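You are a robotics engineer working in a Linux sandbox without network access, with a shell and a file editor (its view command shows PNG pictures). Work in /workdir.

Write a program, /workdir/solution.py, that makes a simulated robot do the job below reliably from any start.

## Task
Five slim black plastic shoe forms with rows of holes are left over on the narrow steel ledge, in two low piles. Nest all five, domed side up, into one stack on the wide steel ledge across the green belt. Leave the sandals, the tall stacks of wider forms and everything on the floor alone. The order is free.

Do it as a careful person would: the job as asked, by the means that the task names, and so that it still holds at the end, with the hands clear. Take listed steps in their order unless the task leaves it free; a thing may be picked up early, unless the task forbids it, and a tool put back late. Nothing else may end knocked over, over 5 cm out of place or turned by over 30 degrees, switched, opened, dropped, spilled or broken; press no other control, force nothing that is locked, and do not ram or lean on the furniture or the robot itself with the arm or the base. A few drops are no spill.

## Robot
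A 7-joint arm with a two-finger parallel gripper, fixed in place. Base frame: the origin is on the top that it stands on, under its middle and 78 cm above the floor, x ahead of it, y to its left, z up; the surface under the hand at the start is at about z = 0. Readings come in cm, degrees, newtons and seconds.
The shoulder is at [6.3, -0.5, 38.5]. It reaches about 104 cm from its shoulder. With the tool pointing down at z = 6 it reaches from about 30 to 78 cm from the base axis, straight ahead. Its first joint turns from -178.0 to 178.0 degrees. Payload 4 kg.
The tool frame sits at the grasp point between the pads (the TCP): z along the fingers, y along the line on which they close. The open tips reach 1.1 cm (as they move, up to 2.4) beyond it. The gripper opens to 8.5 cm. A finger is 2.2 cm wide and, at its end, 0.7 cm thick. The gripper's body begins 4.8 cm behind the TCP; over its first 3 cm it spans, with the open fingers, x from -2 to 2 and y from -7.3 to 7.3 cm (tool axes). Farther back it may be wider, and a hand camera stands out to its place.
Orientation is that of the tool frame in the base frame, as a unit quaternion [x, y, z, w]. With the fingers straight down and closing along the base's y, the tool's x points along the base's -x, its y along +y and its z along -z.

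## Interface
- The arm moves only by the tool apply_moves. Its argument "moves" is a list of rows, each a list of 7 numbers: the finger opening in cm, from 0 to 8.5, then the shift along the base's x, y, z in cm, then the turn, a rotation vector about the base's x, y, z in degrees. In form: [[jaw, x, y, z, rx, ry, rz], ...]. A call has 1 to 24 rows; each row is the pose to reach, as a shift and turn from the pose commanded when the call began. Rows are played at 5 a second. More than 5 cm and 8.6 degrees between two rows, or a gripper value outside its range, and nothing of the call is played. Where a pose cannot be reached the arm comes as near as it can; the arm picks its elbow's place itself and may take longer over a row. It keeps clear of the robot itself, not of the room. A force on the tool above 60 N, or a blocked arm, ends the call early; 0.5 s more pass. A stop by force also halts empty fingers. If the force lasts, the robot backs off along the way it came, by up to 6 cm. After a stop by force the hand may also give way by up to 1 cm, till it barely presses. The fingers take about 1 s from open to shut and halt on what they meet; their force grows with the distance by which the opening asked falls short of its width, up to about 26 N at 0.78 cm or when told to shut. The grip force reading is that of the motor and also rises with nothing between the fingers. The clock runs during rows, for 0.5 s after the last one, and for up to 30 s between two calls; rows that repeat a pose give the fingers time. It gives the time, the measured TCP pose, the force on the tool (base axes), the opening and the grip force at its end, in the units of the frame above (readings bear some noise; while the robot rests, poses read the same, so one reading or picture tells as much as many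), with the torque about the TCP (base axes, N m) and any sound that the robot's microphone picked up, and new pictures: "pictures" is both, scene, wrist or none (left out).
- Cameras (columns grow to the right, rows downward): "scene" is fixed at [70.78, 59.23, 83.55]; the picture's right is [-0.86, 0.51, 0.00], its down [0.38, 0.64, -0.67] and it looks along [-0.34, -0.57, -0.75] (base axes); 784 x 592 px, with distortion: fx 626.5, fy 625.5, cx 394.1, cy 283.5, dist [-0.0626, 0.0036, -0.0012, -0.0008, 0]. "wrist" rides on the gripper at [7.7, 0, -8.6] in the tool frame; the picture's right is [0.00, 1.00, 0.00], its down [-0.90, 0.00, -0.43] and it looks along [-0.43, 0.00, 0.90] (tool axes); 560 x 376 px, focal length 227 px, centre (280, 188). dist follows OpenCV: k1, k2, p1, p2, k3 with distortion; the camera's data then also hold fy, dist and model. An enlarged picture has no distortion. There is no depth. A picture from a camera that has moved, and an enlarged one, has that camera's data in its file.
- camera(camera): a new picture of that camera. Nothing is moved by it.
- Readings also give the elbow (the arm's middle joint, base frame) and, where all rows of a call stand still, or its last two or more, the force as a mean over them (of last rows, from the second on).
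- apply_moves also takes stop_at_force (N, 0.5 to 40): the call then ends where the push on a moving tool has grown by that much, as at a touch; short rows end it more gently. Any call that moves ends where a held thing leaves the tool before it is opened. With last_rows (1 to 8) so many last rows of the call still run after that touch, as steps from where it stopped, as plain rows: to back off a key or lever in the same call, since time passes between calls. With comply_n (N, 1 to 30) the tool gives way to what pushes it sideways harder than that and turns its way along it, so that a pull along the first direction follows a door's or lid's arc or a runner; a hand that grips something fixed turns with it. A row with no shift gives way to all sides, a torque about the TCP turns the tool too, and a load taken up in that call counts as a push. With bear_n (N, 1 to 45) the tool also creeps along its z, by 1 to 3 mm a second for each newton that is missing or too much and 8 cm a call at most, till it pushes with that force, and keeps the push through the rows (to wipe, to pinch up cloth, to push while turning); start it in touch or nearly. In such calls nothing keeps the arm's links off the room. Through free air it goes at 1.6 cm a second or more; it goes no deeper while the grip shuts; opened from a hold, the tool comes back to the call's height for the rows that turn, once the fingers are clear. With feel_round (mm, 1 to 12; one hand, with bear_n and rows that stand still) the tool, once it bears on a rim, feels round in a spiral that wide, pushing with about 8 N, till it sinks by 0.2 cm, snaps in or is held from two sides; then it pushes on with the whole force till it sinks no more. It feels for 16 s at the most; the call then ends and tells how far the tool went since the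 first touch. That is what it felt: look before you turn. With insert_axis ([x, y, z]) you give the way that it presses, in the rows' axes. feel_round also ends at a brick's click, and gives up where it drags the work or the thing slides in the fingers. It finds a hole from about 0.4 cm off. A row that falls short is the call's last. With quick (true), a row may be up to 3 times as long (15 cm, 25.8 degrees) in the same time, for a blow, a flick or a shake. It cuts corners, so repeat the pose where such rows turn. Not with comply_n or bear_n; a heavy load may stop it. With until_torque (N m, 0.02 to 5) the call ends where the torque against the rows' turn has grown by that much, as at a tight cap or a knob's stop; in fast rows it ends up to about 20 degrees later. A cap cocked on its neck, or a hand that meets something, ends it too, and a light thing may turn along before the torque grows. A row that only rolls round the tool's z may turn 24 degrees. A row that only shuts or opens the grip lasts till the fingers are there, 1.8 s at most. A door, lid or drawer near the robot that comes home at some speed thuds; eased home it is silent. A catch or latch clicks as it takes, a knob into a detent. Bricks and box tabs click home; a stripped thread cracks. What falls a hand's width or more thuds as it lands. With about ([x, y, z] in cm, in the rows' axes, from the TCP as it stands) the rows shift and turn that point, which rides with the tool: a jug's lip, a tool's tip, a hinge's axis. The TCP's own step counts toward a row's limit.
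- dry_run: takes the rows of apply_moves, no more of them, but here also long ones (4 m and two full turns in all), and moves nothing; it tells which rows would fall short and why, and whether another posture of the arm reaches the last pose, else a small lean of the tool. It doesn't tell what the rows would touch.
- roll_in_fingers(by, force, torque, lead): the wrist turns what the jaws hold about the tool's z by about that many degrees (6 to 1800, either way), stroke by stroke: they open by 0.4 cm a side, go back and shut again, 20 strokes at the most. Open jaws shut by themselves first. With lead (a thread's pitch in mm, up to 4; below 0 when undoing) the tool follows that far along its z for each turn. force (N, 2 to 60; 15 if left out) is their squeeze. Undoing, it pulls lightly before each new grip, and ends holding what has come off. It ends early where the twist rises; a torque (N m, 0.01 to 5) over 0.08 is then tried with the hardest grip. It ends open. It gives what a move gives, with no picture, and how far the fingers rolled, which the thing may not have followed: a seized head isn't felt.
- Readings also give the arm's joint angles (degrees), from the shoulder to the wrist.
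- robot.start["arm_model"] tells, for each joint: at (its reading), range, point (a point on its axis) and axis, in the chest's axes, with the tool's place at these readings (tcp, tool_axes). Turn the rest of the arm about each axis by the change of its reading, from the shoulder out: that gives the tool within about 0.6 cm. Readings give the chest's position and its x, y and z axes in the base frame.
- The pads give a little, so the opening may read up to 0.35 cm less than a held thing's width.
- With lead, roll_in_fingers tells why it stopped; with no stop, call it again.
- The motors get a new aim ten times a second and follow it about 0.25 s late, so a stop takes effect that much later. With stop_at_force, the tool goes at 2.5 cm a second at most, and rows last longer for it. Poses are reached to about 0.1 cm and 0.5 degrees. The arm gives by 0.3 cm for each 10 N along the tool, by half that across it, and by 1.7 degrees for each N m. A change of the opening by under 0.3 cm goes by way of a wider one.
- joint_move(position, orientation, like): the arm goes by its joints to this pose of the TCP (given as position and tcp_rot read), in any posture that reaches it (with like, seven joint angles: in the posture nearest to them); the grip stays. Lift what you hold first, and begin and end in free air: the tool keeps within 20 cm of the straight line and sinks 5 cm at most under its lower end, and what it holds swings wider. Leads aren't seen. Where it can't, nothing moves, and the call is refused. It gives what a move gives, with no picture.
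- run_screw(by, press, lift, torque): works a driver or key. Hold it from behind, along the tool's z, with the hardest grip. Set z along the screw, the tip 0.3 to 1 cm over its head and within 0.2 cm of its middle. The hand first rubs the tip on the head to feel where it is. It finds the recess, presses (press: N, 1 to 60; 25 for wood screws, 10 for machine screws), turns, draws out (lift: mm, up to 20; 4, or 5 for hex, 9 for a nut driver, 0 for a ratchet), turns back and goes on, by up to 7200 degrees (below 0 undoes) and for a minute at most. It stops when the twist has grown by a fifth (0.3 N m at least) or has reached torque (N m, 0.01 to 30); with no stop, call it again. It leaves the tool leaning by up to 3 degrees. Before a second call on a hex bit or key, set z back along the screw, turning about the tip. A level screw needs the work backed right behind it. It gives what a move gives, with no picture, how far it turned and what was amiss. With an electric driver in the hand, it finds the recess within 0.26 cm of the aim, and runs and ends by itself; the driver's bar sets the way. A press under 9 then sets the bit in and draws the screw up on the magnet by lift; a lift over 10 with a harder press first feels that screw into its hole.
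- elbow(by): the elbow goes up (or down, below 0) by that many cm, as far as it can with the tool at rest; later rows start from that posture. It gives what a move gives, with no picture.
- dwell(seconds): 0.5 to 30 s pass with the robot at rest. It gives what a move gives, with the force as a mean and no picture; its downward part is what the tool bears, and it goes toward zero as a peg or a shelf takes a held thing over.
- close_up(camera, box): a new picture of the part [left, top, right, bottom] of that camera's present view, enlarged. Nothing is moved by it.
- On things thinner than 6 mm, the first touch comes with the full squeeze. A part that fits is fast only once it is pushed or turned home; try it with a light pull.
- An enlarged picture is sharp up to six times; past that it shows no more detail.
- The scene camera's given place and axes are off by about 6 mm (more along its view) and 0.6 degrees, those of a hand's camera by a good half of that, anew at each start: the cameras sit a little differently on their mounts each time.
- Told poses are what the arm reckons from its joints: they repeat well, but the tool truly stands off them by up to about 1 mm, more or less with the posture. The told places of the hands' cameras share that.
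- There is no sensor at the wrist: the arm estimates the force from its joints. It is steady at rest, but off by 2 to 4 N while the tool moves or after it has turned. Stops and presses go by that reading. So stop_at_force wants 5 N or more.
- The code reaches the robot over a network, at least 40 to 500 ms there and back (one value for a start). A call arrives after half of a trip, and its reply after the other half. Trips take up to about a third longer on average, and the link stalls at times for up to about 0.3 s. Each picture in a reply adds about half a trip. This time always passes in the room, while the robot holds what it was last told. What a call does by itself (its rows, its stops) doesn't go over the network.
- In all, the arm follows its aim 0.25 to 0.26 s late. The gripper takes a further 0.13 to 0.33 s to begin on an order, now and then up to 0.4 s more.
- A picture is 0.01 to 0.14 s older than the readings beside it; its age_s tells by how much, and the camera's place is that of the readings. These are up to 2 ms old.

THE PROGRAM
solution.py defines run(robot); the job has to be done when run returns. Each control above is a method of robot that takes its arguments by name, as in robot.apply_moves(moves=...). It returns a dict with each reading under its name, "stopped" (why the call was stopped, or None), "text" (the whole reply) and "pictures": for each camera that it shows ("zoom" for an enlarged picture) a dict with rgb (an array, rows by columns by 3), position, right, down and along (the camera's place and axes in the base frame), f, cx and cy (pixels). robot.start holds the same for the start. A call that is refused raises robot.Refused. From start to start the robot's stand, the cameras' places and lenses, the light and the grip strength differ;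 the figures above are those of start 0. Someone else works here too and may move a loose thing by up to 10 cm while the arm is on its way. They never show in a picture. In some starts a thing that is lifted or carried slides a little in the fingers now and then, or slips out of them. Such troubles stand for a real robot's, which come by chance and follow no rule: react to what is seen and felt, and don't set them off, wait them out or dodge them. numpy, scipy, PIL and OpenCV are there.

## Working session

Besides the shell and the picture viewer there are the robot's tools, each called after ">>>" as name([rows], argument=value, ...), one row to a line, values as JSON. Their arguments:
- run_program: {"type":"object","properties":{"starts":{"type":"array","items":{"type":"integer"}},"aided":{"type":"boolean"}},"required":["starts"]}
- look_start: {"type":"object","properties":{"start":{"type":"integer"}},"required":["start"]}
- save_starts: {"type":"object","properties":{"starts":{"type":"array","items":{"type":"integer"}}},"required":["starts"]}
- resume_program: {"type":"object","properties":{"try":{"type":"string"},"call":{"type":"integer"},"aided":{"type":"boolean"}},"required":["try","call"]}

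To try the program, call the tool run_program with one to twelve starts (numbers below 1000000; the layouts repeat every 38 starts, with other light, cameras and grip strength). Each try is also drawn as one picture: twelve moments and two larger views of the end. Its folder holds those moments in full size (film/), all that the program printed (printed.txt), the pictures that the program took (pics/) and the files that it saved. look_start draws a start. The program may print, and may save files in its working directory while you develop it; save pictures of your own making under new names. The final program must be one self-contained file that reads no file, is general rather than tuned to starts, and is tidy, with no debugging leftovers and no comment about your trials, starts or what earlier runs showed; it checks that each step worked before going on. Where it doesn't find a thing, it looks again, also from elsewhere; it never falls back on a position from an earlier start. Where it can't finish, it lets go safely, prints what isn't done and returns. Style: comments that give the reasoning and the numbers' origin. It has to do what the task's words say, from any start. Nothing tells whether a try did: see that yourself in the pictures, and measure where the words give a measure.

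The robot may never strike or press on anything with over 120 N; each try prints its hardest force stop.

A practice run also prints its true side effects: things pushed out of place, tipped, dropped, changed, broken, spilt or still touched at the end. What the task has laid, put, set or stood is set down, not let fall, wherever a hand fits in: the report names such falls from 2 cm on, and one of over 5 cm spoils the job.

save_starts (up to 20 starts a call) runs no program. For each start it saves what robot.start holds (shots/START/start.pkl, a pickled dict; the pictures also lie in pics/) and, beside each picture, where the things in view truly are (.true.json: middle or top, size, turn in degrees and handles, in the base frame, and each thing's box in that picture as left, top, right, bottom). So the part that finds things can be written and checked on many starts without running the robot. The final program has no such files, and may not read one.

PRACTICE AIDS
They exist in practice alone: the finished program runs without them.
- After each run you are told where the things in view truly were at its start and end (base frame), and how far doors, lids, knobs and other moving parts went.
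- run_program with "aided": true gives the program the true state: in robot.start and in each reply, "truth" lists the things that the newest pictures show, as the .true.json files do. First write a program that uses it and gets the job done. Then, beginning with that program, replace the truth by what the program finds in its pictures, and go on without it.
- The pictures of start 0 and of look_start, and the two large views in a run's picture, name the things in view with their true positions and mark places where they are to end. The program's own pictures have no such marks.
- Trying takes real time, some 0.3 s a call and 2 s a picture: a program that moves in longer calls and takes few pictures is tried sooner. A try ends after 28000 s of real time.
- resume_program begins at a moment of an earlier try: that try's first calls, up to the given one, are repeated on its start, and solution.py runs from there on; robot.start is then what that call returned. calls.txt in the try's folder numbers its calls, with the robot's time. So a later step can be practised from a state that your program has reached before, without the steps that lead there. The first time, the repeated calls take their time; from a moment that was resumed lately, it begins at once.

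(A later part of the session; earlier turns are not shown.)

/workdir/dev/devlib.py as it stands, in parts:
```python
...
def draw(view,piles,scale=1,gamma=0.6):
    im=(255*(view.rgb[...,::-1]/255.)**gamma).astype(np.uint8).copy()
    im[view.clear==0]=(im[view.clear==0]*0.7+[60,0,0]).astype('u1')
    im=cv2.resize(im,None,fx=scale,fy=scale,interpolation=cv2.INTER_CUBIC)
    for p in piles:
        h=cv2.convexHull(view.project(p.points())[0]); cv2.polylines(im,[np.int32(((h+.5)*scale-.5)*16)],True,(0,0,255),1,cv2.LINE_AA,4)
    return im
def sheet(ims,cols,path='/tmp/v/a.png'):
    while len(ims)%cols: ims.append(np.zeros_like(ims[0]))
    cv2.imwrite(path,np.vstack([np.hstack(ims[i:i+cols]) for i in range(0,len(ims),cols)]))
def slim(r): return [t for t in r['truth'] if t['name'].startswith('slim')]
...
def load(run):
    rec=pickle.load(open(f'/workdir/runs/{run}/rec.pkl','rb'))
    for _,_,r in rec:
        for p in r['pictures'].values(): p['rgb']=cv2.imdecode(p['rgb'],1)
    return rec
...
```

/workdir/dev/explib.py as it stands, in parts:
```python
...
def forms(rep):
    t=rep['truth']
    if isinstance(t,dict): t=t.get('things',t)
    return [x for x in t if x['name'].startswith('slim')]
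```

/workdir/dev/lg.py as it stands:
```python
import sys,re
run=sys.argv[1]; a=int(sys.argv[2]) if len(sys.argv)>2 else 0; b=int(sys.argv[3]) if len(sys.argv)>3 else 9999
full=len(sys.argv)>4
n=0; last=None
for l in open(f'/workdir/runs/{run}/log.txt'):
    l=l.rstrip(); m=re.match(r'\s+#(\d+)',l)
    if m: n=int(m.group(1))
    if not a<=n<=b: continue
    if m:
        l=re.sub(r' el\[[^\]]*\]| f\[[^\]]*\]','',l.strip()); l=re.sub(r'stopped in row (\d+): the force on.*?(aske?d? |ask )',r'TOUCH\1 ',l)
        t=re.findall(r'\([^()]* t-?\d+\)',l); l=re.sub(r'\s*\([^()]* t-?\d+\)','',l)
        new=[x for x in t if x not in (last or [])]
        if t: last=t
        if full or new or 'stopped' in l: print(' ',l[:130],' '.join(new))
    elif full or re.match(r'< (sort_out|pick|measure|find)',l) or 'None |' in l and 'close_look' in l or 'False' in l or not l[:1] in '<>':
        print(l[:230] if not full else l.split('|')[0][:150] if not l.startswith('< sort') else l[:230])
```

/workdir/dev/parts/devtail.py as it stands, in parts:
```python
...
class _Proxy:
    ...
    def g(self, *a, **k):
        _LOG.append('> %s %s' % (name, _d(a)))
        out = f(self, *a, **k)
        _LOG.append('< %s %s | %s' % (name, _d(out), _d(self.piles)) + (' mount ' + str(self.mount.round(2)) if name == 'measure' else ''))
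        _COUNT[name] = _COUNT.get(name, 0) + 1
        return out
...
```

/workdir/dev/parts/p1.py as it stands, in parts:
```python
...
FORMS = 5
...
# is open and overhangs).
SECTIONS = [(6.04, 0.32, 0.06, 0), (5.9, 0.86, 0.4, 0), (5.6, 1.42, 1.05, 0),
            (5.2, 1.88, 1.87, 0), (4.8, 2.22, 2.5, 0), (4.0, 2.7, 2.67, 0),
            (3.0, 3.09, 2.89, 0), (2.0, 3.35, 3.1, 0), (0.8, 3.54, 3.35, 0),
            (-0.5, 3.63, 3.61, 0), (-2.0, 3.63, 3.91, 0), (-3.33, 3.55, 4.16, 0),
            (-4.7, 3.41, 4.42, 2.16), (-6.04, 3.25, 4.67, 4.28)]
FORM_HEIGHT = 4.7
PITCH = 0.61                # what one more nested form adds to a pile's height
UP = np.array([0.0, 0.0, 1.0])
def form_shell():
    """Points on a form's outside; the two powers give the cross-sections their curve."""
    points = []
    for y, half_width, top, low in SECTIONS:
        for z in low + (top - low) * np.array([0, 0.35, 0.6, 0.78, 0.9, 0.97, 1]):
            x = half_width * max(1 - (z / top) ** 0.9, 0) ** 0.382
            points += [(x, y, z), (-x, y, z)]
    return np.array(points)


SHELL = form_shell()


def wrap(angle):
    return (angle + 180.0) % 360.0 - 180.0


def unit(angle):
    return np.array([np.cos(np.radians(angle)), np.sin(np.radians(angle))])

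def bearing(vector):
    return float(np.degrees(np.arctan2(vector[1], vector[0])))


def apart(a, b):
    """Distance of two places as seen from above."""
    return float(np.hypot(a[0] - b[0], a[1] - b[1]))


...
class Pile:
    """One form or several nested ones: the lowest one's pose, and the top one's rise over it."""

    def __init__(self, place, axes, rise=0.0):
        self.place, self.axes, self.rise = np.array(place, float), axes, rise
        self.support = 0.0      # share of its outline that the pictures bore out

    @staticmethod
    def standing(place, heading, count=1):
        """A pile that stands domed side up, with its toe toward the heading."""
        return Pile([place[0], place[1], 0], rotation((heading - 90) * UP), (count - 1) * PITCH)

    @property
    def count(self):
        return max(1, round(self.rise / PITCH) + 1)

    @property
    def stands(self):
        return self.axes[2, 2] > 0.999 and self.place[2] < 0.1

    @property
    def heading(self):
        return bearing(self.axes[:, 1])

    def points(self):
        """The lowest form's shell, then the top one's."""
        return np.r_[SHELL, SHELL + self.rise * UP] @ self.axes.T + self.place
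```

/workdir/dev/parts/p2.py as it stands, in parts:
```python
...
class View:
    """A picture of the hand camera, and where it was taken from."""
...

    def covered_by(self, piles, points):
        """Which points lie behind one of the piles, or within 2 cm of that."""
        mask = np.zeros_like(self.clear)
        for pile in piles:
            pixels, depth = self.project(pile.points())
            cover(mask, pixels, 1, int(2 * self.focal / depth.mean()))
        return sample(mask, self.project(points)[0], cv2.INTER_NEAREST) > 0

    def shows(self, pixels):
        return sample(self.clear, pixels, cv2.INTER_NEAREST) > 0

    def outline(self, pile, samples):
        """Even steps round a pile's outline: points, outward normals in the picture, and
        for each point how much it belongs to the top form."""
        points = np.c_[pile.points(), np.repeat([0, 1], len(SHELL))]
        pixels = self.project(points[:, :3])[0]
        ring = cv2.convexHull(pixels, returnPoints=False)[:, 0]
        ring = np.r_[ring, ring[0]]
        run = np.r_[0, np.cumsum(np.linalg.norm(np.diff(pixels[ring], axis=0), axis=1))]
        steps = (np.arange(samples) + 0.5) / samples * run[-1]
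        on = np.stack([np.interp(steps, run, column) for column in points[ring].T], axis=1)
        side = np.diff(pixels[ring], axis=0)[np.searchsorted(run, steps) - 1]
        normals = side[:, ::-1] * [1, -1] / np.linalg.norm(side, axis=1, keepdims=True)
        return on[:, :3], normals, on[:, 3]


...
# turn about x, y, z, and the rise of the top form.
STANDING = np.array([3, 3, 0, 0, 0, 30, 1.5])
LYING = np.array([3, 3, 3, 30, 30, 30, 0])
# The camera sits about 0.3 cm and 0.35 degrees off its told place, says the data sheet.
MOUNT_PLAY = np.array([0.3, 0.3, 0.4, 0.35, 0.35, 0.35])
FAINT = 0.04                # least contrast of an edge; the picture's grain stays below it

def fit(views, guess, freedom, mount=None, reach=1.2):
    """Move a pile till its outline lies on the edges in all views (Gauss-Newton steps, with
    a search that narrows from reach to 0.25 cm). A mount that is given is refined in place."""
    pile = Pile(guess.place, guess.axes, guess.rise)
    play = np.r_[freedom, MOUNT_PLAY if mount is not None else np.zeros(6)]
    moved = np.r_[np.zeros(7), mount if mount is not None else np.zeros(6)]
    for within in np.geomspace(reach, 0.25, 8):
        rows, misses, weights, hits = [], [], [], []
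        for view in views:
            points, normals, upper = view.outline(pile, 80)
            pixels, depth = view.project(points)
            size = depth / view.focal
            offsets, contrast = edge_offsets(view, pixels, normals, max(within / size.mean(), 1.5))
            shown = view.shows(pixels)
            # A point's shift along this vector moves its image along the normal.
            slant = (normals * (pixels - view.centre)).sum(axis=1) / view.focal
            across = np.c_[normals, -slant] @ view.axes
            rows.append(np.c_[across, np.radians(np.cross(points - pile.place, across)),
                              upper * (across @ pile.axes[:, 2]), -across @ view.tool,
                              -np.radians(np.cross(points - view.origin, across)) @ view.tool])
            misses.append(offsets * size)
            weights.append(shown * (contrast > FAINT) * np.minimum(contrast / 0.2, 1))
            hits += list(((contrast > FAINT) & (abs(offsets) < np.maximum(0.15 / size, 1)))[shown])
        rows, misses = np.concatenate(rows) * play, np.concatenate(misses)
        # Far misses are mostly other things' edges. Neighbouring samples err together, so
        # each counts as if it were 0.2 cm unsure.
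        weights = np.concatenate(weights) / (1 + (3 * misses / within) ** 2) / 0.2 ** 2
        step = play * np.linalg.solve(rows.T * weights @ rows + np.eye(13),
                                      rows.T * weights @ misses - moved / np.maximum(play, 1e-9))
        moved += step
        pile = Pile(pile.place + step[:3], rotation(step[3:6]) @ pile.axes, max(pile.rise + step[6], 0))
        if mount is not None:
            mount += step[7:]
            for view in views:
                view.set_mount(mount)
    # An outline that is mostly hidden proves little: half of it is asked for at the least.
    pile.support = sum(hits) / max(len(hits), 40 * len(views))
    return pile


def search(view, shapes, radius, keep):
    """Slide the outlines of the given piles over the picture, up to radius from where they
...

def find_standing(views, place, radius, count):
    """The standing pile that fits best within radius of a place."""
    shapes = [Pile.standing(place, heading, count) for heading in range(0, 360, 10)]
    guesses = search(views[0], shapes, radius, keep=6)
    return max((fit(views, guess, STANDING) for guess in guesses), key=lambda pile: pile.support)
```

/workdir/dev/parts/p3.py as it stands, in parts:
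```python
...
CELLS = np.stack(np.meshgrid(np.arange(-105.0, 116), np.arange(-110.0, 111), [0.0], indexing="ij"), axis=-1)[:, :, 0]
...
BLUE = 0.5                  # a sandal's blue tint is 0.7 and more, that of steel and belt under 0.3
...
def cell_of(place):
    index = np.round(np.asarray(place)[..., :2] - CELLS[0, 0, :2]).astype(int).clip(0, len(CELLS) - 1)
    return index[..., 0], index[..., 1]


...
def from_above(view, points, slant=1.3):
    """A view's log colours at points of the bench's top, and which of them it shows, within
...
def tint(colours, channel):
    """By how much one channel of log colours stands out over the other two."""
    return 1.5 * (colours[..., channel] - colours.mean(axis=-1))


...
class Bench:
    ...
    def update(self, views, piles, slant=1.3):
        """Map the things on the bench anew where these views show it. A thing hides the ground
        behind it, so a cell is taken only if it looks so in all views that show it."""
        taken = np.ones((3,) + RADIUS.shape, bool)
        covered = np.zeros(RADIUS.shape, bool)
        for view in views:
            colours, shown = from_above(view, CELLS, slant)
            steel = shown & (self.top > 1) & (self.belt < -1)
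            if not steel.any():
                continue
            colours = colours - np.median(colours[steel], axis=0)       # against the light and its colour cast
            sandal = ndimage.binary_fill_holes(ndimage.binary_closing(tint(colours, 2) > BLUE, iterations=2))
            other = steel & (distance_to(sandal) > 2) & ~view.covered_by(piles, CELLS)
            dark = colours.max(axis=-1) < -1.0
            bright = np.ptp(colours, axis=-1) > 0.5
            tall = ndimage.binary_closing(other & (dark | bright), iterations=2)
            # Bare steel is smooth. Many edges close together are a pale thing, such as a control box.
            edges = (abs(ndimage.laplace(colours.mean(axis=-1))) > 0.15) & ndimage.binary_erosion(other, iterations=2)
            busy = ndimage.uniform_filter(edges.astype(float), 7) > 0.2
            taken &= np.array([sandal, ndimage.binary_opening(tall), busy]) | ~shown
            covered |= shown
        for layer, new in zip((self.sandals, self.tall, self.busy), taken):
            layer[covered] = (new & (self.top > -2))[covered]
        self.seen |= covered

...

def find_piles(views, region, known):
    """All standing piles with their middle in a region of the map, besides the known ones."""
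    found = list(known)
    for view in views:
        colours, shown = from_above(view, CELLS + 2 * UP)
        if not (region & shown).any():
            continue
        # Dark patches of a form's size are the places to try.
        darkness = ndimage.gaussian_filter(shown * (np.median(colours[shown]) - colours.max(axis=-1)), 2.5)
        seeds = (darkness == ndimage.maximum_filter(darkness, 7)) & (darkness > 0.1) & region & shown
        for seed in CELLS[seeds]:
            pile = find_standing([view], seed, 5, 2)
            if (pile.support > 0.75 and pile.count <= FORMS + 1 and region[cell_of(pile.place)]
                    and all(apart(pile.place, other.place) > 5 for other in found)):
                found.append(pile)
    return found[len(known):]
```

```bash
cd /workdir; python3 dev/lg.py 011_start3 9 28 f; python3 dev/lg.py 011_start3 78 90 f | head -20; python3 - <<'E'
import pickle
rec=pickle.load(open('/workdir/runs/011_start3/rec.pkl','rb'))
print(rec[-1][2]['text']); print(rec[-1][2].keys()); print(rec[-1][1]['moves'][-1], rec[-2][2]['position'])
E
```

```text
  #9 apply22 t39.6 p[63.39, -20.05, 24.03] w8.51 J7 -7 
  #10 apply10 t42.5 p[56.36, -28.59, 21.98] w8.51 J7 -43 PIC (74.1,-1.7,3.6 y33 t0) (74.1,-1.7,2.9 y33 t0) (74.0,-1.7,2.3 y33 t0) (60.1,-18.5,3.0 y92 t0) (60.0,-18.5,2.3 y92 t0)
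  #11 apply17 t47.0 p[60.36, -18.32, 23.17] w8.51 J7 33 PIC 
  #12 apply17 t51.4 p[63.42, -7.89, 22.01] w8.51 J7 82 PIC 
  #13 apply22 t56.9 p[58.7, -24.44, 23.93] w8.51 J7 -12 
  #14 apply8 t59.4 p[56.55, -28.75, 22.03] w8.51 J7 -43 PIC 
  #15 apply17 t63.8 p[60.45, -18.63, 23.14] w8.51 J7 34 PIC 
  #16 apply17 t68.3 p[63.63, -8.08, 22.05] w8.51 J7 83 PIC 
< measure None 
< survey None 
> move_one []
  #17 apply16 t72.8 p[71.51, 32.71, 35.9] w8.51 J7 17 PIC 
  #18 apply13 t76.4 p[70.79, -1.59, 35.98] w8.51 J7 24 PIC 
> close_look [P(74.0,-1.7,0.0 h123 t0 n3.08 s1.00)]
  #19 apply15 t80.5 p[74.97, -3.23, 9.27] w8.51 J7 -38 PIC 
< close_look P(74.1,-1.7,0.0 h123 t0 n1.53 s1.00) 
> pick [P(74.1,-1.7,0.0 h123 t0 n1.53 s1.00)]
  #20 apply1 t81.7 p[75.22, -3.1, 8.03] w8.51 J7 -38 
  #21 apply14 t85.4 p[74.99, -3.28, 1.38] w8.51 J7 -38 
  #22 apply3 t87.5 p[74.98, -3.28, 1.52] w7.44 J7 -38 
< pick P(-1.8,-0.0,1.2 h180 t180 n1.00 s0.00) 
> carry [P(-1.8,-0.0,1.2 h180 t180 n1.00 s0.00) P(43.0,46.0,0.0 h-129 t0 n1.00 s0.00)]
  #23 apply22 t92.8 p[77.99, 32.66, 5.47] w7.44 J7 11 
  #24 apply20 t97.6 p[44.11, 47.51, 3.64] w7.44 J7 24 
< carry True 
> set_down []
  #25 apply11 t100.5 p[44.2, 47.48, 1.51] w7.44 J7 24 stopped in row 10: the force on the tool changed by as much as was ask 
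  #26 apply3 t102.3 p[44.2, 47.48, 1.5] w8.51 J7 24 
< set_down None 
> close_look [P(43.0,46.0,0.0 h-129 t0 n1.00 s0.00)]
  #27 apply3 t103.8 p[44.1, 47.36, 8.53] w8.51 J7 23 PIC (42.6,45.6,2.9 y142 t0) (42.9,45.9,2.3 y142 t0) (73.8,-1.8,2.3 y33 t0)
< close_look P(42.8,45.9,0.0 h-129 t0 n1.00 s0.93) 
< move_one None 
  #28 apply5 t105.8 p[44.11, 47.39, 22.01] w8.51 J7 20 PIC 
  #78 apply3 t228.6 p[58.24, 52.86, 11.66] w0.00 J7 6 
  #79 apply3 t230.1 p[58.24, 52.86, 11.66] w0.00 J7 6 
  #80 apply22 t235.3 p[58.25, 52.88, 7.26] w0.00 J7 7 
  #81 apply17 t237.6 p[58.28, 53.02, 6.7] w0.00 J7 6 stopped in row 7: the force on the tool changed by as much as was aske 
  #82 apply22 t240.6 p[62.47, 48.43, 6.66] w0.00 J7 11 
Traceback (most recent call last):
  File "solution.py", line 903, in run
    try: _run(p)
         ~~~~^^^
  File "solution.py", line 839, in run
    job.work()
    ~~~~~~~~^^
  File "solution.py", line 861, in _work
    ok=arm.move([(arm.place+d,axes)],step=0.8); f1=arm.reply['contact_force']
  File "solution.py", line 558, in move
    self.take(self.robot.apply_moves(moves=np.round(moves, 3).tolist(), **options))
              ~~~~~~~~~~~~~~~~~~~~~~^^^^^^^^^^^^^^^^^^^^^^^^^^^^^^^^^^^^^^^^^^^^^^
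  File "solution.py", line 881, in call
    r = getattr(s.r, name)(**k); s.n += 1
clock: 240.6
position: [62.47, 48.43, 6.66]
tcp_rot: [0.903, 0.43, 0.013, -0.004]
contact_force: [0.5, 0.2, 0.0]
ft_torque: [-0.04, 0.19, -0.09]
gripper_width: 0.0
finger_force: 26.9
joint angles: [41.3, 89.5, 51.4, 1.4, -51.5, 87.9, 10.8]
elbow: [38.1, 27.2, 38.3]
out of reach, approached as far as the arm can: row 9 (row 9: joint 4 at its end (1 is at the shoulder); short by 0.8 cm and 1.0 degrees)
joints allow a turn about the tool's z of: [180.0, -160.0]
chest position: [-0.01, 0.01, 38.49]
chest axes: [[1.0, 0.0, 0.0], [0.0, 1.0, 0.0], [0.0, 0.0, 1.0]]
dict_keys(['stopped', 'text', 'clock', 'position', 'tcp_rot', 'contact_force', 'ft_torque', 'gripper_width', 'finger_force', 'joint angles', 'elbow', 'out of reach, approached as far as the arm can', "joints allow a turn about the tool's z of", 'chest position', 'chest axes', 'truth', 'pictures'])
[0.0, 12.223, -12.223, 0.0, -1.112, 0.867, -0.062] [58.28, 53.02, 6.7]
```

```bash
cd /workdir; python3 - <<'E'
import re
p='dev/parts/p1.py'; s=open(p).read()
a=s.index('SECTIONS = ['); b=s.index('FORM_HEIGHT')
s=s[:a]+'''SECTIONS = [(6.04, 0.34, 0.06, 0), (5.9, 0.89, 0.38, 0), (5.6, 1.45, 1.02, 0),
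            (5.2, 1.92, 1.81, 0), (4.8, 2.2, 2.46, 0), (4.0, 2.73, 2.69, 0),
            (3.0, 3.1, 2.96, 0), (2.0, 3.38, 3.14, 0), (0.8, 3.55, 3.41, 0),
            (-0.5, 3.62, 3.61, 0), (-2.0, 3.69, 3.94, 0), (-3.42, 3.5, 4.16, 0),
            (-4.62, 3.38, 4.5, 2.21), (-6.07, 3.26, 4.64, 4.28)]
CURVE = 0.9, 0.36           # a wall runs as x / half width = (1 - (z / height) ** first) ** second
'''+s[s.index('PITCH = '):]
s=s.replace('''    """Points on a form's outside; the two powers give the cross-sections their curve."""''','''    """Points on a form's outside."""''').replace("** 0.9, 0) ** 0.382","** CURVE[0], 0) ** CURVE[1]")
s=s.replace('''SHELL = form_shell()
''','''SHELL = form_shell()


def dome_height(x, y):
    """The height of a form's outside over a place in its own frame."""
    along, half_widths, tops, _ = np.array(SECTIONS[::-1]).T
    out = (abs(x) / np.interp(y, along, half_widths)).clip(0, 1)
    return np.interp(y, along, tops) * (1 - out ** (1 / CURVE[1])) ** (1 / CURVE[0])
''')
open(p,'w').write(s)
E
grep -n FORM_HEIGHT dev/parts/*.py
cat > dev/t3.py <<'E'
import sys,re,glob; sys.path.insert(0,'dev')
from devlib import *
ims=[]
for d in sorted(glob.glob('runs/009*')+glob.glob('runs/010*')):
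    run=d[5:]; log=open(d+'/log.txt').read().split('\n'); rec=load(run)
    mount=np.array([float(x) for x in re.findall(r'mount \[(.*)\]','\n'.join(log))[-1].split()])
    for i,l in enumerate(log):
        if l.startswith('> nest') and 'PIC' in log[i+1]:
            n=int(re.search(r'#(\d+)',log[i+1]).group(1)); r=rec[n-1][2]
            off=[float(x) for x in re.search(r'P\(([-\d.]+),([-\d.]+),([-\d.]+)',l).groups()]
            v=View(r,mount); T=min(slim(r),key=lambda t:np.linalg.norm(np.subtract(t['centre'],r['position'])),default=None)
            pitchtool=np.degrees(np.arccos(-v.tool[2,2]))
            h=bearing(-v.tool[:,0]); g=Pile.standing([0,0],h); g.place=r['position']+v.tool@off
            f=fit([v],g,np.array([.7,.7,.5,6,6,1,0]),reach=1.0)
            d=(f.points()-g.points())@g.axes
            e=(np.array(T['centre'])-(g.place+2.3*UP))@g.axes if T else np.zeros(3)
            print(run,n,'w',r['gripper_width'],'toolpitch %.0f'%pitchtool,'true d',e.round(1),'tilt',T and T['tilt'],'| fit',((f.place+2.3*f.axes[:,2]-g.place-2.3*UP)@g.axes).round(1),'pitch %.1f max %.2f sup %.2f'%(np.degrees(np.arcsin(f.axes[2,1])),np.linalg.norm(d,axis=1).max(),f.support))
            if (T and T['tilt']>3) or len(ims)<2: ims.append(draw(v,[f]))
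sheet(ims[:4],2)
E
python3 dev/t3.py
```

```text
009_start1 34 w 7.36 toolpitch 0 true d [ 0.2 -0.1 -0.2] tilt 3 | fit [ 0.  -0.3  0.2] pitch 0.3 max 0.38 sup 0.94
009_start1 49 w 7.32 toolpitch 1 true d [ 0.   0.  -0.2] tilt 1 | fit [-0.1 -0.2  0.1] pitch -0.6 max 0.30 sup 0.91
009_start1 67 w 7.44 toolpitch 11 true d [ 0.  -0.2 -0.3] tilt 1 | fit [-0.1  0.2 -0.1] pitch -1.7 max 0.33 sup 0.53
009_start1 84 w 7.12 toolpitch 11 true d [ 0.   0.  -0.2] tilt 0 | fit [-0.1  0.5 -0.2] pitch -1.7 max 0.64 sup 0.62
009_start3 37 w 7.44 toolpitch 0 true d [ 0.1 -0.  -0.1] tilt 0 | fit [-0. -0.  0.] pitch -0.5 max 0.11 sup 0.94
009_start3 54 w 7.33 toolpitch 0 true d [ 0.   0.1 -0.1] tilt 0 | fit [-0.  -0.   0.1] pitch -0.0 max 0.10 sup 0.93
009_start3 68 w 7.44 toolpitch 0 true d [-0.  0. -0.] tilt 2 | fit [-0.1  0.   0.1] pitch -0.1 max 0.30 sup 0.98
009_start3 84 w 7.29 toolpitch 0 true d [-0.   0.  -0.2] tilt 0 | fit [-0.  0.  0.] pitch -0.4 max 0.12 sup 0.89
010_start15 38 w 7.41 toolpitch 0 true d [-0.2  0.   0.4] tilt 5 | fit [-0.2 -0.   0.4] pitch -0.2 max 0.72 sup 0.98
010_start15 67 w 7.32 toolpitch 0 true d [0.  0.2 0.1] tilt 0 | fit [ 0.1 -0.1  0.1] pitch -0.0 max 0.17 sup 0.84
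010_start15 81 w 7.44 toolpitch 0 true d [-0.1  0.   0.1] tilt 2 | fit [-0.1 -0.2  0.1] pitch -0.2 max 0.30 sup 0.96
010_start15 123 w 7.32 toolpitch 0 true d [0.  0.1 0.1] tilt 0 | fit [ 0.  -0.1  0.1] pitch 0.0 max 0.16 sup 0.93
010_start16 34 w 7.44 toolpitch 0 true d [-0.1 -0.2 -0.2] tilt 2 | fit [-0. -0.  0.] pitch -0.8 max 0.25 sup 0.90
010_start16 50 w 7.32 toolpitch 0 true d [-0.1 -0.1 -0.2] tilt 1 | fit [0.1 0.1 0. ] pitch -1.9 max 0.27 sup 0.93
010_start16 65 w 7.44 toolpitch 11 true d [-0.1 -0.4 -0.1] tilt 2 | fit [-0.   0.1 -0. ] pitch -2.1 max 0.34 sup 0.55
010_start16 83 w 7.16 toolpitch 11 true d [-0.  -0.1 -0.2] tilt 0 | fit [ 0.1  0.1 -0. ] pitch -2.0 max 0.28 sup 0.61
010_start17 35 w 7.44 toolpitch 3 true d [ 0.1 -0.1  0.1] tilt 0 | fit [ 0.1 -0.2  0.1] pitch -0.1 max 0.25 sup 0.92
010_start18 35 w 7.44 toolpitch 0 true d [-0.   0.1 -0.1] tilt 2 | fit [-0.   0.2  0.2] pitch -1.1 max 0.40 sup 0.89
010_start18 51 w 7.28 toolpitch 0 true d [-0.   0.1 -0.1] tilt 1 | fit [-0.   0.1  0.2] pitch -0.7 max 0.27 sup 0.93
010_start18 65 w 6.73 toolpitch 1 true d [-0.8 -2.8 -1.5] tilt 20 | fit [-0.   0.   0.3] pitch 5.9 max 1.00 sup 0.48
010_start2 45 w 7.25 toolpitch 10 true d [-0.1  0.1 -0.3] tilt 3 | fit [-0.2  0.1 -0.1] pitch 1.6 max 0.41 sup 1.00
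010_start2 80 w 7.2 toolpitch 13 true d [-0.2 -0.  -0.3] tilt 3 | fit [-0.3 -0.1 -0.1] pitch 1.4 max 0.51 sup 0.98
010_start2 94 w 7.43 toolpitch 0 true d [ 0.   0.  -0.1] tilt 0 | fit [-0.1  0.1  0.1] pitch -0.2 max 0.25 sup 0.96
010_start2 136 w 7.33 toolpitch 1 true d [ 0.1  0.1 -0.1] tilt 0 | fit [-0.1 -0.   0.1] pitch -0.2 max 0.20 sup 1.00
010_start4 34 w 7.41 toolpitch 0 true d [ 0.  -0.1 -0.2] tilt 0 | fit [-0.1 -0.2  0.1] pitch -0.1 max 0.25 sup 0.96
010_start4 49 w 7.28 toolpitch 0 true d [-0.  -0.1 -0.2] tilt 0 | fit [-0.1 -0.1  0.1] pitch 0.1 max 0.24 sup 0.98
010_start4 64 w 7.36 toolpitch 11 true d [ 0.2 -0.4 -0.4] tilt 2 | fit [-0.1  0.4 -0.3] pitch -3.0 max 0.72 sup 0.59
010_start4 81 w 7.08 toolpitch 11 true d [-0.   0.2 -0.2] tilt 0 | fit [-0.1  0.4 -0.1] pitch -1.3 max 0.47 sup 0.65
010_start5 35 w 7.28 toolpitch 3 true d [-0.  -0.1  0. ] tilt 0 | fit [ 0.1 -0.2 -0. ] pitch 0.0 max 0.20 sup 0.98
010_start5 48 w 7.44 toolpitch 0 true d [-0.  -0.2  0.2] tilt 1 | fit [ 0.1 -0.1  0.1] pitch -0.7 max 0.32 sup 0.92
```

```bash
cd /workdir; sed -i "s/if (T and T\['tilt'\]>3) or len(ims)<2: /if (run,n) in (('009_start1',67),('010_start18',65),('009_start3',37),('010_start4',64)): /" dev/t3.py; python3 dev/t3.py >/dev/null
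```

```text
(no output)
```

View /tmp/v/a.png

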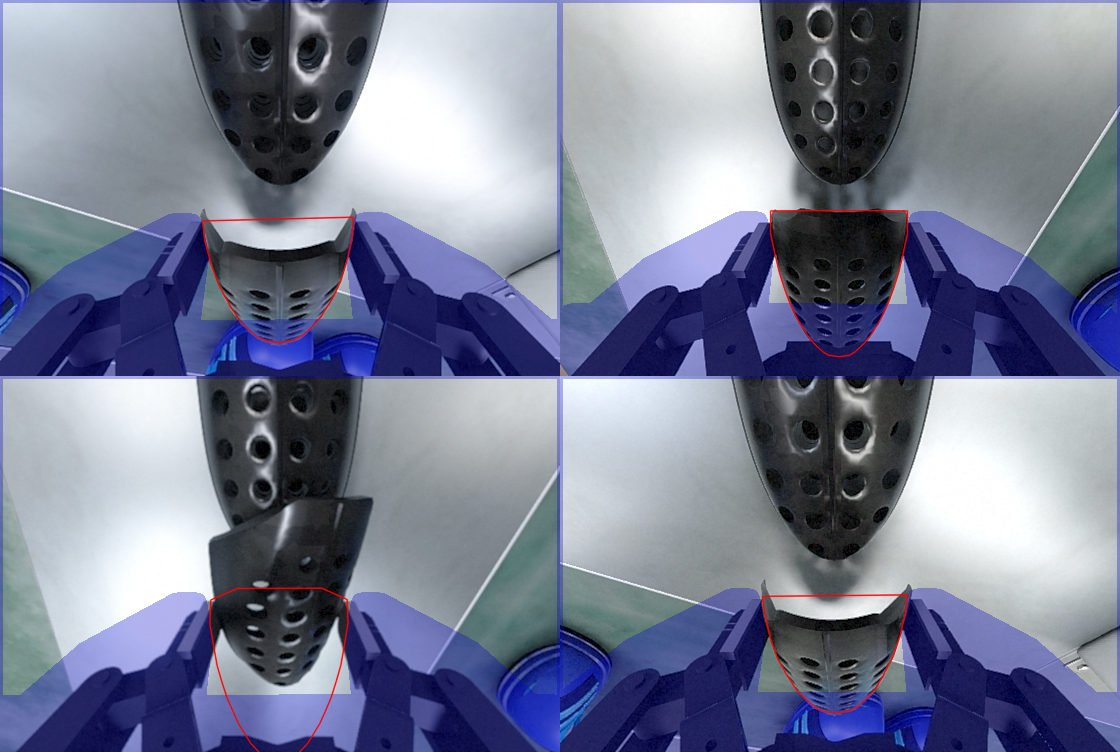

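```bash
cd /workdir; cp -r dev/parts dev/parts_v1; python3 - <<'E'
p='dev/parts/p1.py'; s=open(p).read()
s=s.replace('''    @property
    def count(self):
        return max(1, round(self.rise / PITCH) + 1)
''','''    @property
    def count(self):
        # Rounded up a little, as the belt lies 0.3 cm lower than the ledges.
        return max(1, int(self.rise / PITCH + 1.6))

    def holding(self, count):
        """The same pile with that many forms."""
        return Pile(self.place, self.axes, (count - 1) * PITCH)

    def shifted(self, shift):
        return Pile(self.place + shift, self.axes, self.rise)

    def offset_from(self, other):
        """The farthest that any of its lowest form's points lies from the other's."""
        return np.linalg.norm(self.points() - other.points(), axis=1)[:len(SHELL)].max()
''').replace("def holding(self, count)","def with_count(self, count)")
open(p,'w').write(s)

p='dev/parts/p2.py'; s=open(p).read()
s=s.replace('''    def covered_by(self, piles, points):
        """Which points lie behind one of the piles, or within 2 cm of that."""''','''    def covered_by(self, piles, points, margin):
        """Which points lie behind one of the piles, or within margin cm of that."""''').replace("int(2 * self.focal / depth.mean())","int(margin * self.focal / depth.mean())")
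s=s.replace('''        return on[:, :3], normals, on[:, 3]
''','''        # Where the hull bridges the open rear, there is no edge.
        x, y, z = ((on[:, :3] - pile.place) @ pile.axes).T
        real = (y > -3.3) | (z - on[:, 3] * pile.rise > dome_height(0.95 * x, y) - 1.5)
        return on[real, :3], normals[real], on[real, 3]
''')
s=s.replace('''STANDING = np.array([3, 3, 0, 0, 0, 30, 1.5])
LYING = np.array([3, 3, 3, 30, 30, 30, 0])
''','''UNCOUNTED = np.array([3, 3, 0, 0, 0, 30, 1.5])
STANDING = np.array([3, 3, 0, 0, 0, 30, 0])
LYING = np.array([3, 3, 3, 30, 30, 30, 0])
HELD = np.array([0.7, 0.7, 0.5, 6, 6, 2, 0])
''')
s=s.replace("def fit(views, guess, freedom, mount=None, reach=1.2):","def fit(views, guess, freedom, others=(), mount=None, reach=1.2):")
s=s.replace('''A mount that is given is refined in place."""''','''Black on black shows no edge, so the parts
    that overlap the other piles are left out. A mount that is given is refined in place."""''')
s=s.replace("rows, misses, weights, hits = [], [], [], []","rows, misses, weights, shares = [], [], [], []")
s=s.replace("            shown = view.shows(pixels)\n","            shown = view.shows(pixels) & ~view.covered_by(others, points, 0.3)\n")
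s=s.replace('''            hits += list(((contrast > FAINT) & (abs(offsets) < np.maximum(0.15 / size, 1)))[shown])
''','''            # An outline that is mostly hidden proves little: 32 samples are asked for at the least.
            hits = shown & (contrast > FAINT) & (abs(offsets) < np.maximum(0.15 / size, 1))
            shares.append(hits.sum() / max(shown.sum(), 32))
''')
s=s.replace('''    # An outline that is mostly hidden proves little: half of it is asked for at the least.
    pile.support = sum(hits) / max(len(hits), 40 * len(views))
''','''    pile.support = np.mean(sorted(shares)[-2:])     # in a third view something may stand in the way
''')
s=s.replace('''def find_standing(views, place, radius, count):''','''def find_standing(views, place, radius, count, freedom):''').replace("fit(views, guess, STANDING) for guess","fit(views, guess, freedom) for guess")
open(p,'w').write(s)

p='dev/parts/p3.py'; s=open(p).read()
s=s.replace("view.covered_by(piles, CELLS)","view.covered_by(piles, CELLS, 2)")
a=s.index('def find_piles')
s=s[:a]+'''def dark_spots(view, region):
    """Places in a region of the map where the view shows something dark of a form's size."""
    colours, shown = from_above(view, CELLS + 2 * UP)
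    # Closing with a square wider than a form gives the ground's brightness, be it steel or belt.
    value = ndimage.median_filter(np.where(shown, colours.max(axis=-1), 9), 3)
    darkness = (ndimage.grey_closing(value, 13) - value).clip(0, 0.6) * shown * (tint(colours, 2) < BLUE)
    darkness = ndimage.gaussian_filter(darkness, 2.2)
    return CELLS[(darkness == ndimage.maximum_filter(darkness, 7)) & (darkness > 0.12) & region & shown]


def find_piles(views, region, known):
    """All standing piles with their middle in a region of the map, besides the known ones."""
    found = list(known)
    for view in views:
        for spot in dark_spots(view, region):
            if all(apart(spot, other.place) > 4 for other in found):
                pile = find_standing([view], spot, 5, 2, UNCOUNTED)
                if (pile.support > 0.75 and pile.count <= FORMS + 1 and region[cell_of(pile.place)]
                        and all(apart(pile.place, other.place) > 5 for other in found)):
                    found.append(pile)
    return found[len(known):]

'''
open(p,'w').write(s)
E
sed -i "s/np.array(\[.7,.7,.5,6,6,1,0\])/HELD/" dev/t3.py; python3 dev/t3.py | awk '$6>5 || NR%4==0'
cat > dev/t4.py <<'E'
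import sys,re,glob; sys.path.insert(0,'dev')
from devlib import *
# every sort_out of the given runs: what find_piles finds in each of its views
for d in sorted(sum([glob.glob(f'runs/{a}*') for a in sys.argv[1:]],[])):
    run=d[5:]; log=open(d+'/log.txt').read().split('\n'); rec=load(run)
    mount=np.array([float(x) for x in re.findall(r'mount \[(.*)\]','\n'.join(log))[-1].split()])
    k=0
    for i,l in enumerate(log):
        if l.startswith('> sort_out'):
            k+=1
            if k>3: break
            place=np.array(eval(l[12:-1])); j=i+1; N=[]
            while not log[j].startswith('< sort'):
                if 'PIC' in log[j]: N.append(int(re.search(r'#(\d+)',log[j]).group(1)))
                j+=1
            V=[View(rec[n-1][2],mount) for n in N]; region=np.linalg.norm(CELLS[...,:2]-place[:2],axis=-1)<20
            T={tuple(np.round(t['centre'][:2])) for n in N for t in slim(rec[n-1][2]) if apart(t['centre'],place)<20}
            t0=time.time(); F=find_piles(V,region,[]); t1=time.time()-t0
            print(run,N[0],'true',[tuple(map(int,t)) for t in T],'spots',[len(dark_spots(v,region)) for v in V],'%.1fs'%t1,['(%.1f %.1f n%.1f s%.2f)'%(*q.place[:2],q.rise/PITCH+1,q.support) for p in F for q in [fit(V,p,UNCOUNTED)]])
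E
python3 dev/t4.py 010
```

```text
009_start1 67 w 7.44 toolpitch 11 true d [ 0.  -0.2 -0.3] tilt 1 | fit [-0.1 -0.1 -0.1] pitch -1.7 max 0.29 sup 0.84
009_start1 84 w 7.12 toolpitch 11 true d [ 0.   0.  -0.2] tilt 0 | fit [-0.1 -0.2  0. ] pitch -1.5 max 0.31 sup 0.91
009_start3 84 w 7.29 toolpitch 0 true d [-0.   0.  -0.2] tilt 0 | fit [-0.1  0.   0. ] pitch -0.4 max 0.13 sup 0.88
010_start15 123 w 7.32 toolpitch 0 true d [0.  0.1 0.1] tilt 0 | fit [ 0.  -0.1  0.1] pitch 0.0 max 0.17 sup 0.95
010_start16 65 w 7.44 toolpitch 11 true d [-0.1 -0.4 -0.1] tilt 2 | fit [ 0.   0.1 -0. ] pitch -1.8 max 0.30 sup 0.89
010_start16 83 w 7.16 toolpitch 11 true d [-0.  -0.1 -0.2] tilt 0 | fit [ 0.1  0.1 -0. ] pitch -1.9 max 0.27 sup 0.91
010_start18 65 w 6.73 toolpitch 1 true d [-0.8 -2.8 -1.5] tilt 20 | fit [0.  0.  0.3] pitch 4.9 max 0.88 sup 0.47
010_start2 45 w 7.25 toolpitch 10 true d [-0.1  0.1 -0.3] tilt 3 | fit [-0.2  0.1 -0.1] pitch 1.6 max 0.42 sup 1.00
010_start2 80 w 7.2 toolpitch 13 true d [-0.2 -0.  -0.3] tilt 3 | fit [-0.3 -0.1 -0.1] pitch 1.4 max 0.51 sup 0.98
010_start2 136 w 7.33 toolpitch 1 true d [ 0.1  0.1 -0.1] tilt 0 | fit [-0.1 -0.1  0.1] pitch 0.4 max 0.26 sup 0.97
010_start4 64 w 7.36 toolpitch 11 true d [ 0.2 -0.4 -0.4] tilt 2 | fit [-0.1 -0.1 -0.2] pitch -2.2 max 0.52 sup 0.92
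010_start4 81 w 7.08 toolpitch 11 true d [-0.   0.2 -0.2] tilt 0 | fit [-0.2  0.4 -0.1] pitch -1.9 max 0.57 sup 0.91
010_start0 21 true [(84, -2), (74, -2)] spots [5, 6, 5] 0.6s ['(74.1 -1.7 n2.2 s1.00)', '(84.5 -1.8 n1.3 s0.91)']
010_start15 55 true [(44, 46), (35, 32)] spots [5, 5, 5] 0.5s ['(35.4 32.5 n1.0 s1.00)', '(44.2 46.5 n1.9 s1.00)']
010_start15 98 true [(44, 47), (50, 35), (45, 47)] spots [4, 7, 5] 0.5s ['(44.4 47.0 n3.7 s1.00)', '(49.6 35.1 n1.0 s0.99)']
010_start15 111 true [(44, 47), (45, 47), (40, 36)] spots [6, 5, 5] 0.6s ['(40.5 35.8 n1.0 s0.99)', '(44.4 47.1 n3.8 s0.96)']
010_start16 88 true [(65, -18)] spots [2, 2, 3] 0.2s ['(65.0 -17.6 n2.9 s0.72)']
010_start18 71 true [(44, 48), (44, 49)] spots [3, 5, 5] 0.5s ['(44.4 49.0 n4.1 s0.71)']
010_start18 85 true [(80, 29)] spots [5, 4, 3] 0.5s ['(80.1 28.8 n1.0 s0.88)']
010_start2 34 true [(64, 48), (43, 47)] spots [5, 5, 4] 0.5s ['(43.0 47.0 n1.1 s0.99)', '(63.8 47.7 n1.2 s1.00)']
010_start2 53 true [] spots [6, 3, 4] 0.6s []
010_start2 67 true [(66, 48)] spots [5, 5, 4] 0.5s ['(65.9 47.9 n1.2 s1.00)']
010_start4 86 true [(64, -18)] spots [4, 5, 3] 0.4s ['(63.8 -17.7 n2.9 s0.78)']
010_start5 64 true [(61, -9)] spots [4, 5, 4] 0.5s ['(61.3 -9.3 n1.0 s0.97)']
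010_start5 78 true [(60, -6)] spots [5, 4, 4] 0.5s ['(59.8 -5.6 n1.0 s0.94)']
010_start5 88 true [(60, -6)] spots [3, 4, 5] 0.5s ['(59.8 -5.7 n1.0 s0.94)']
```

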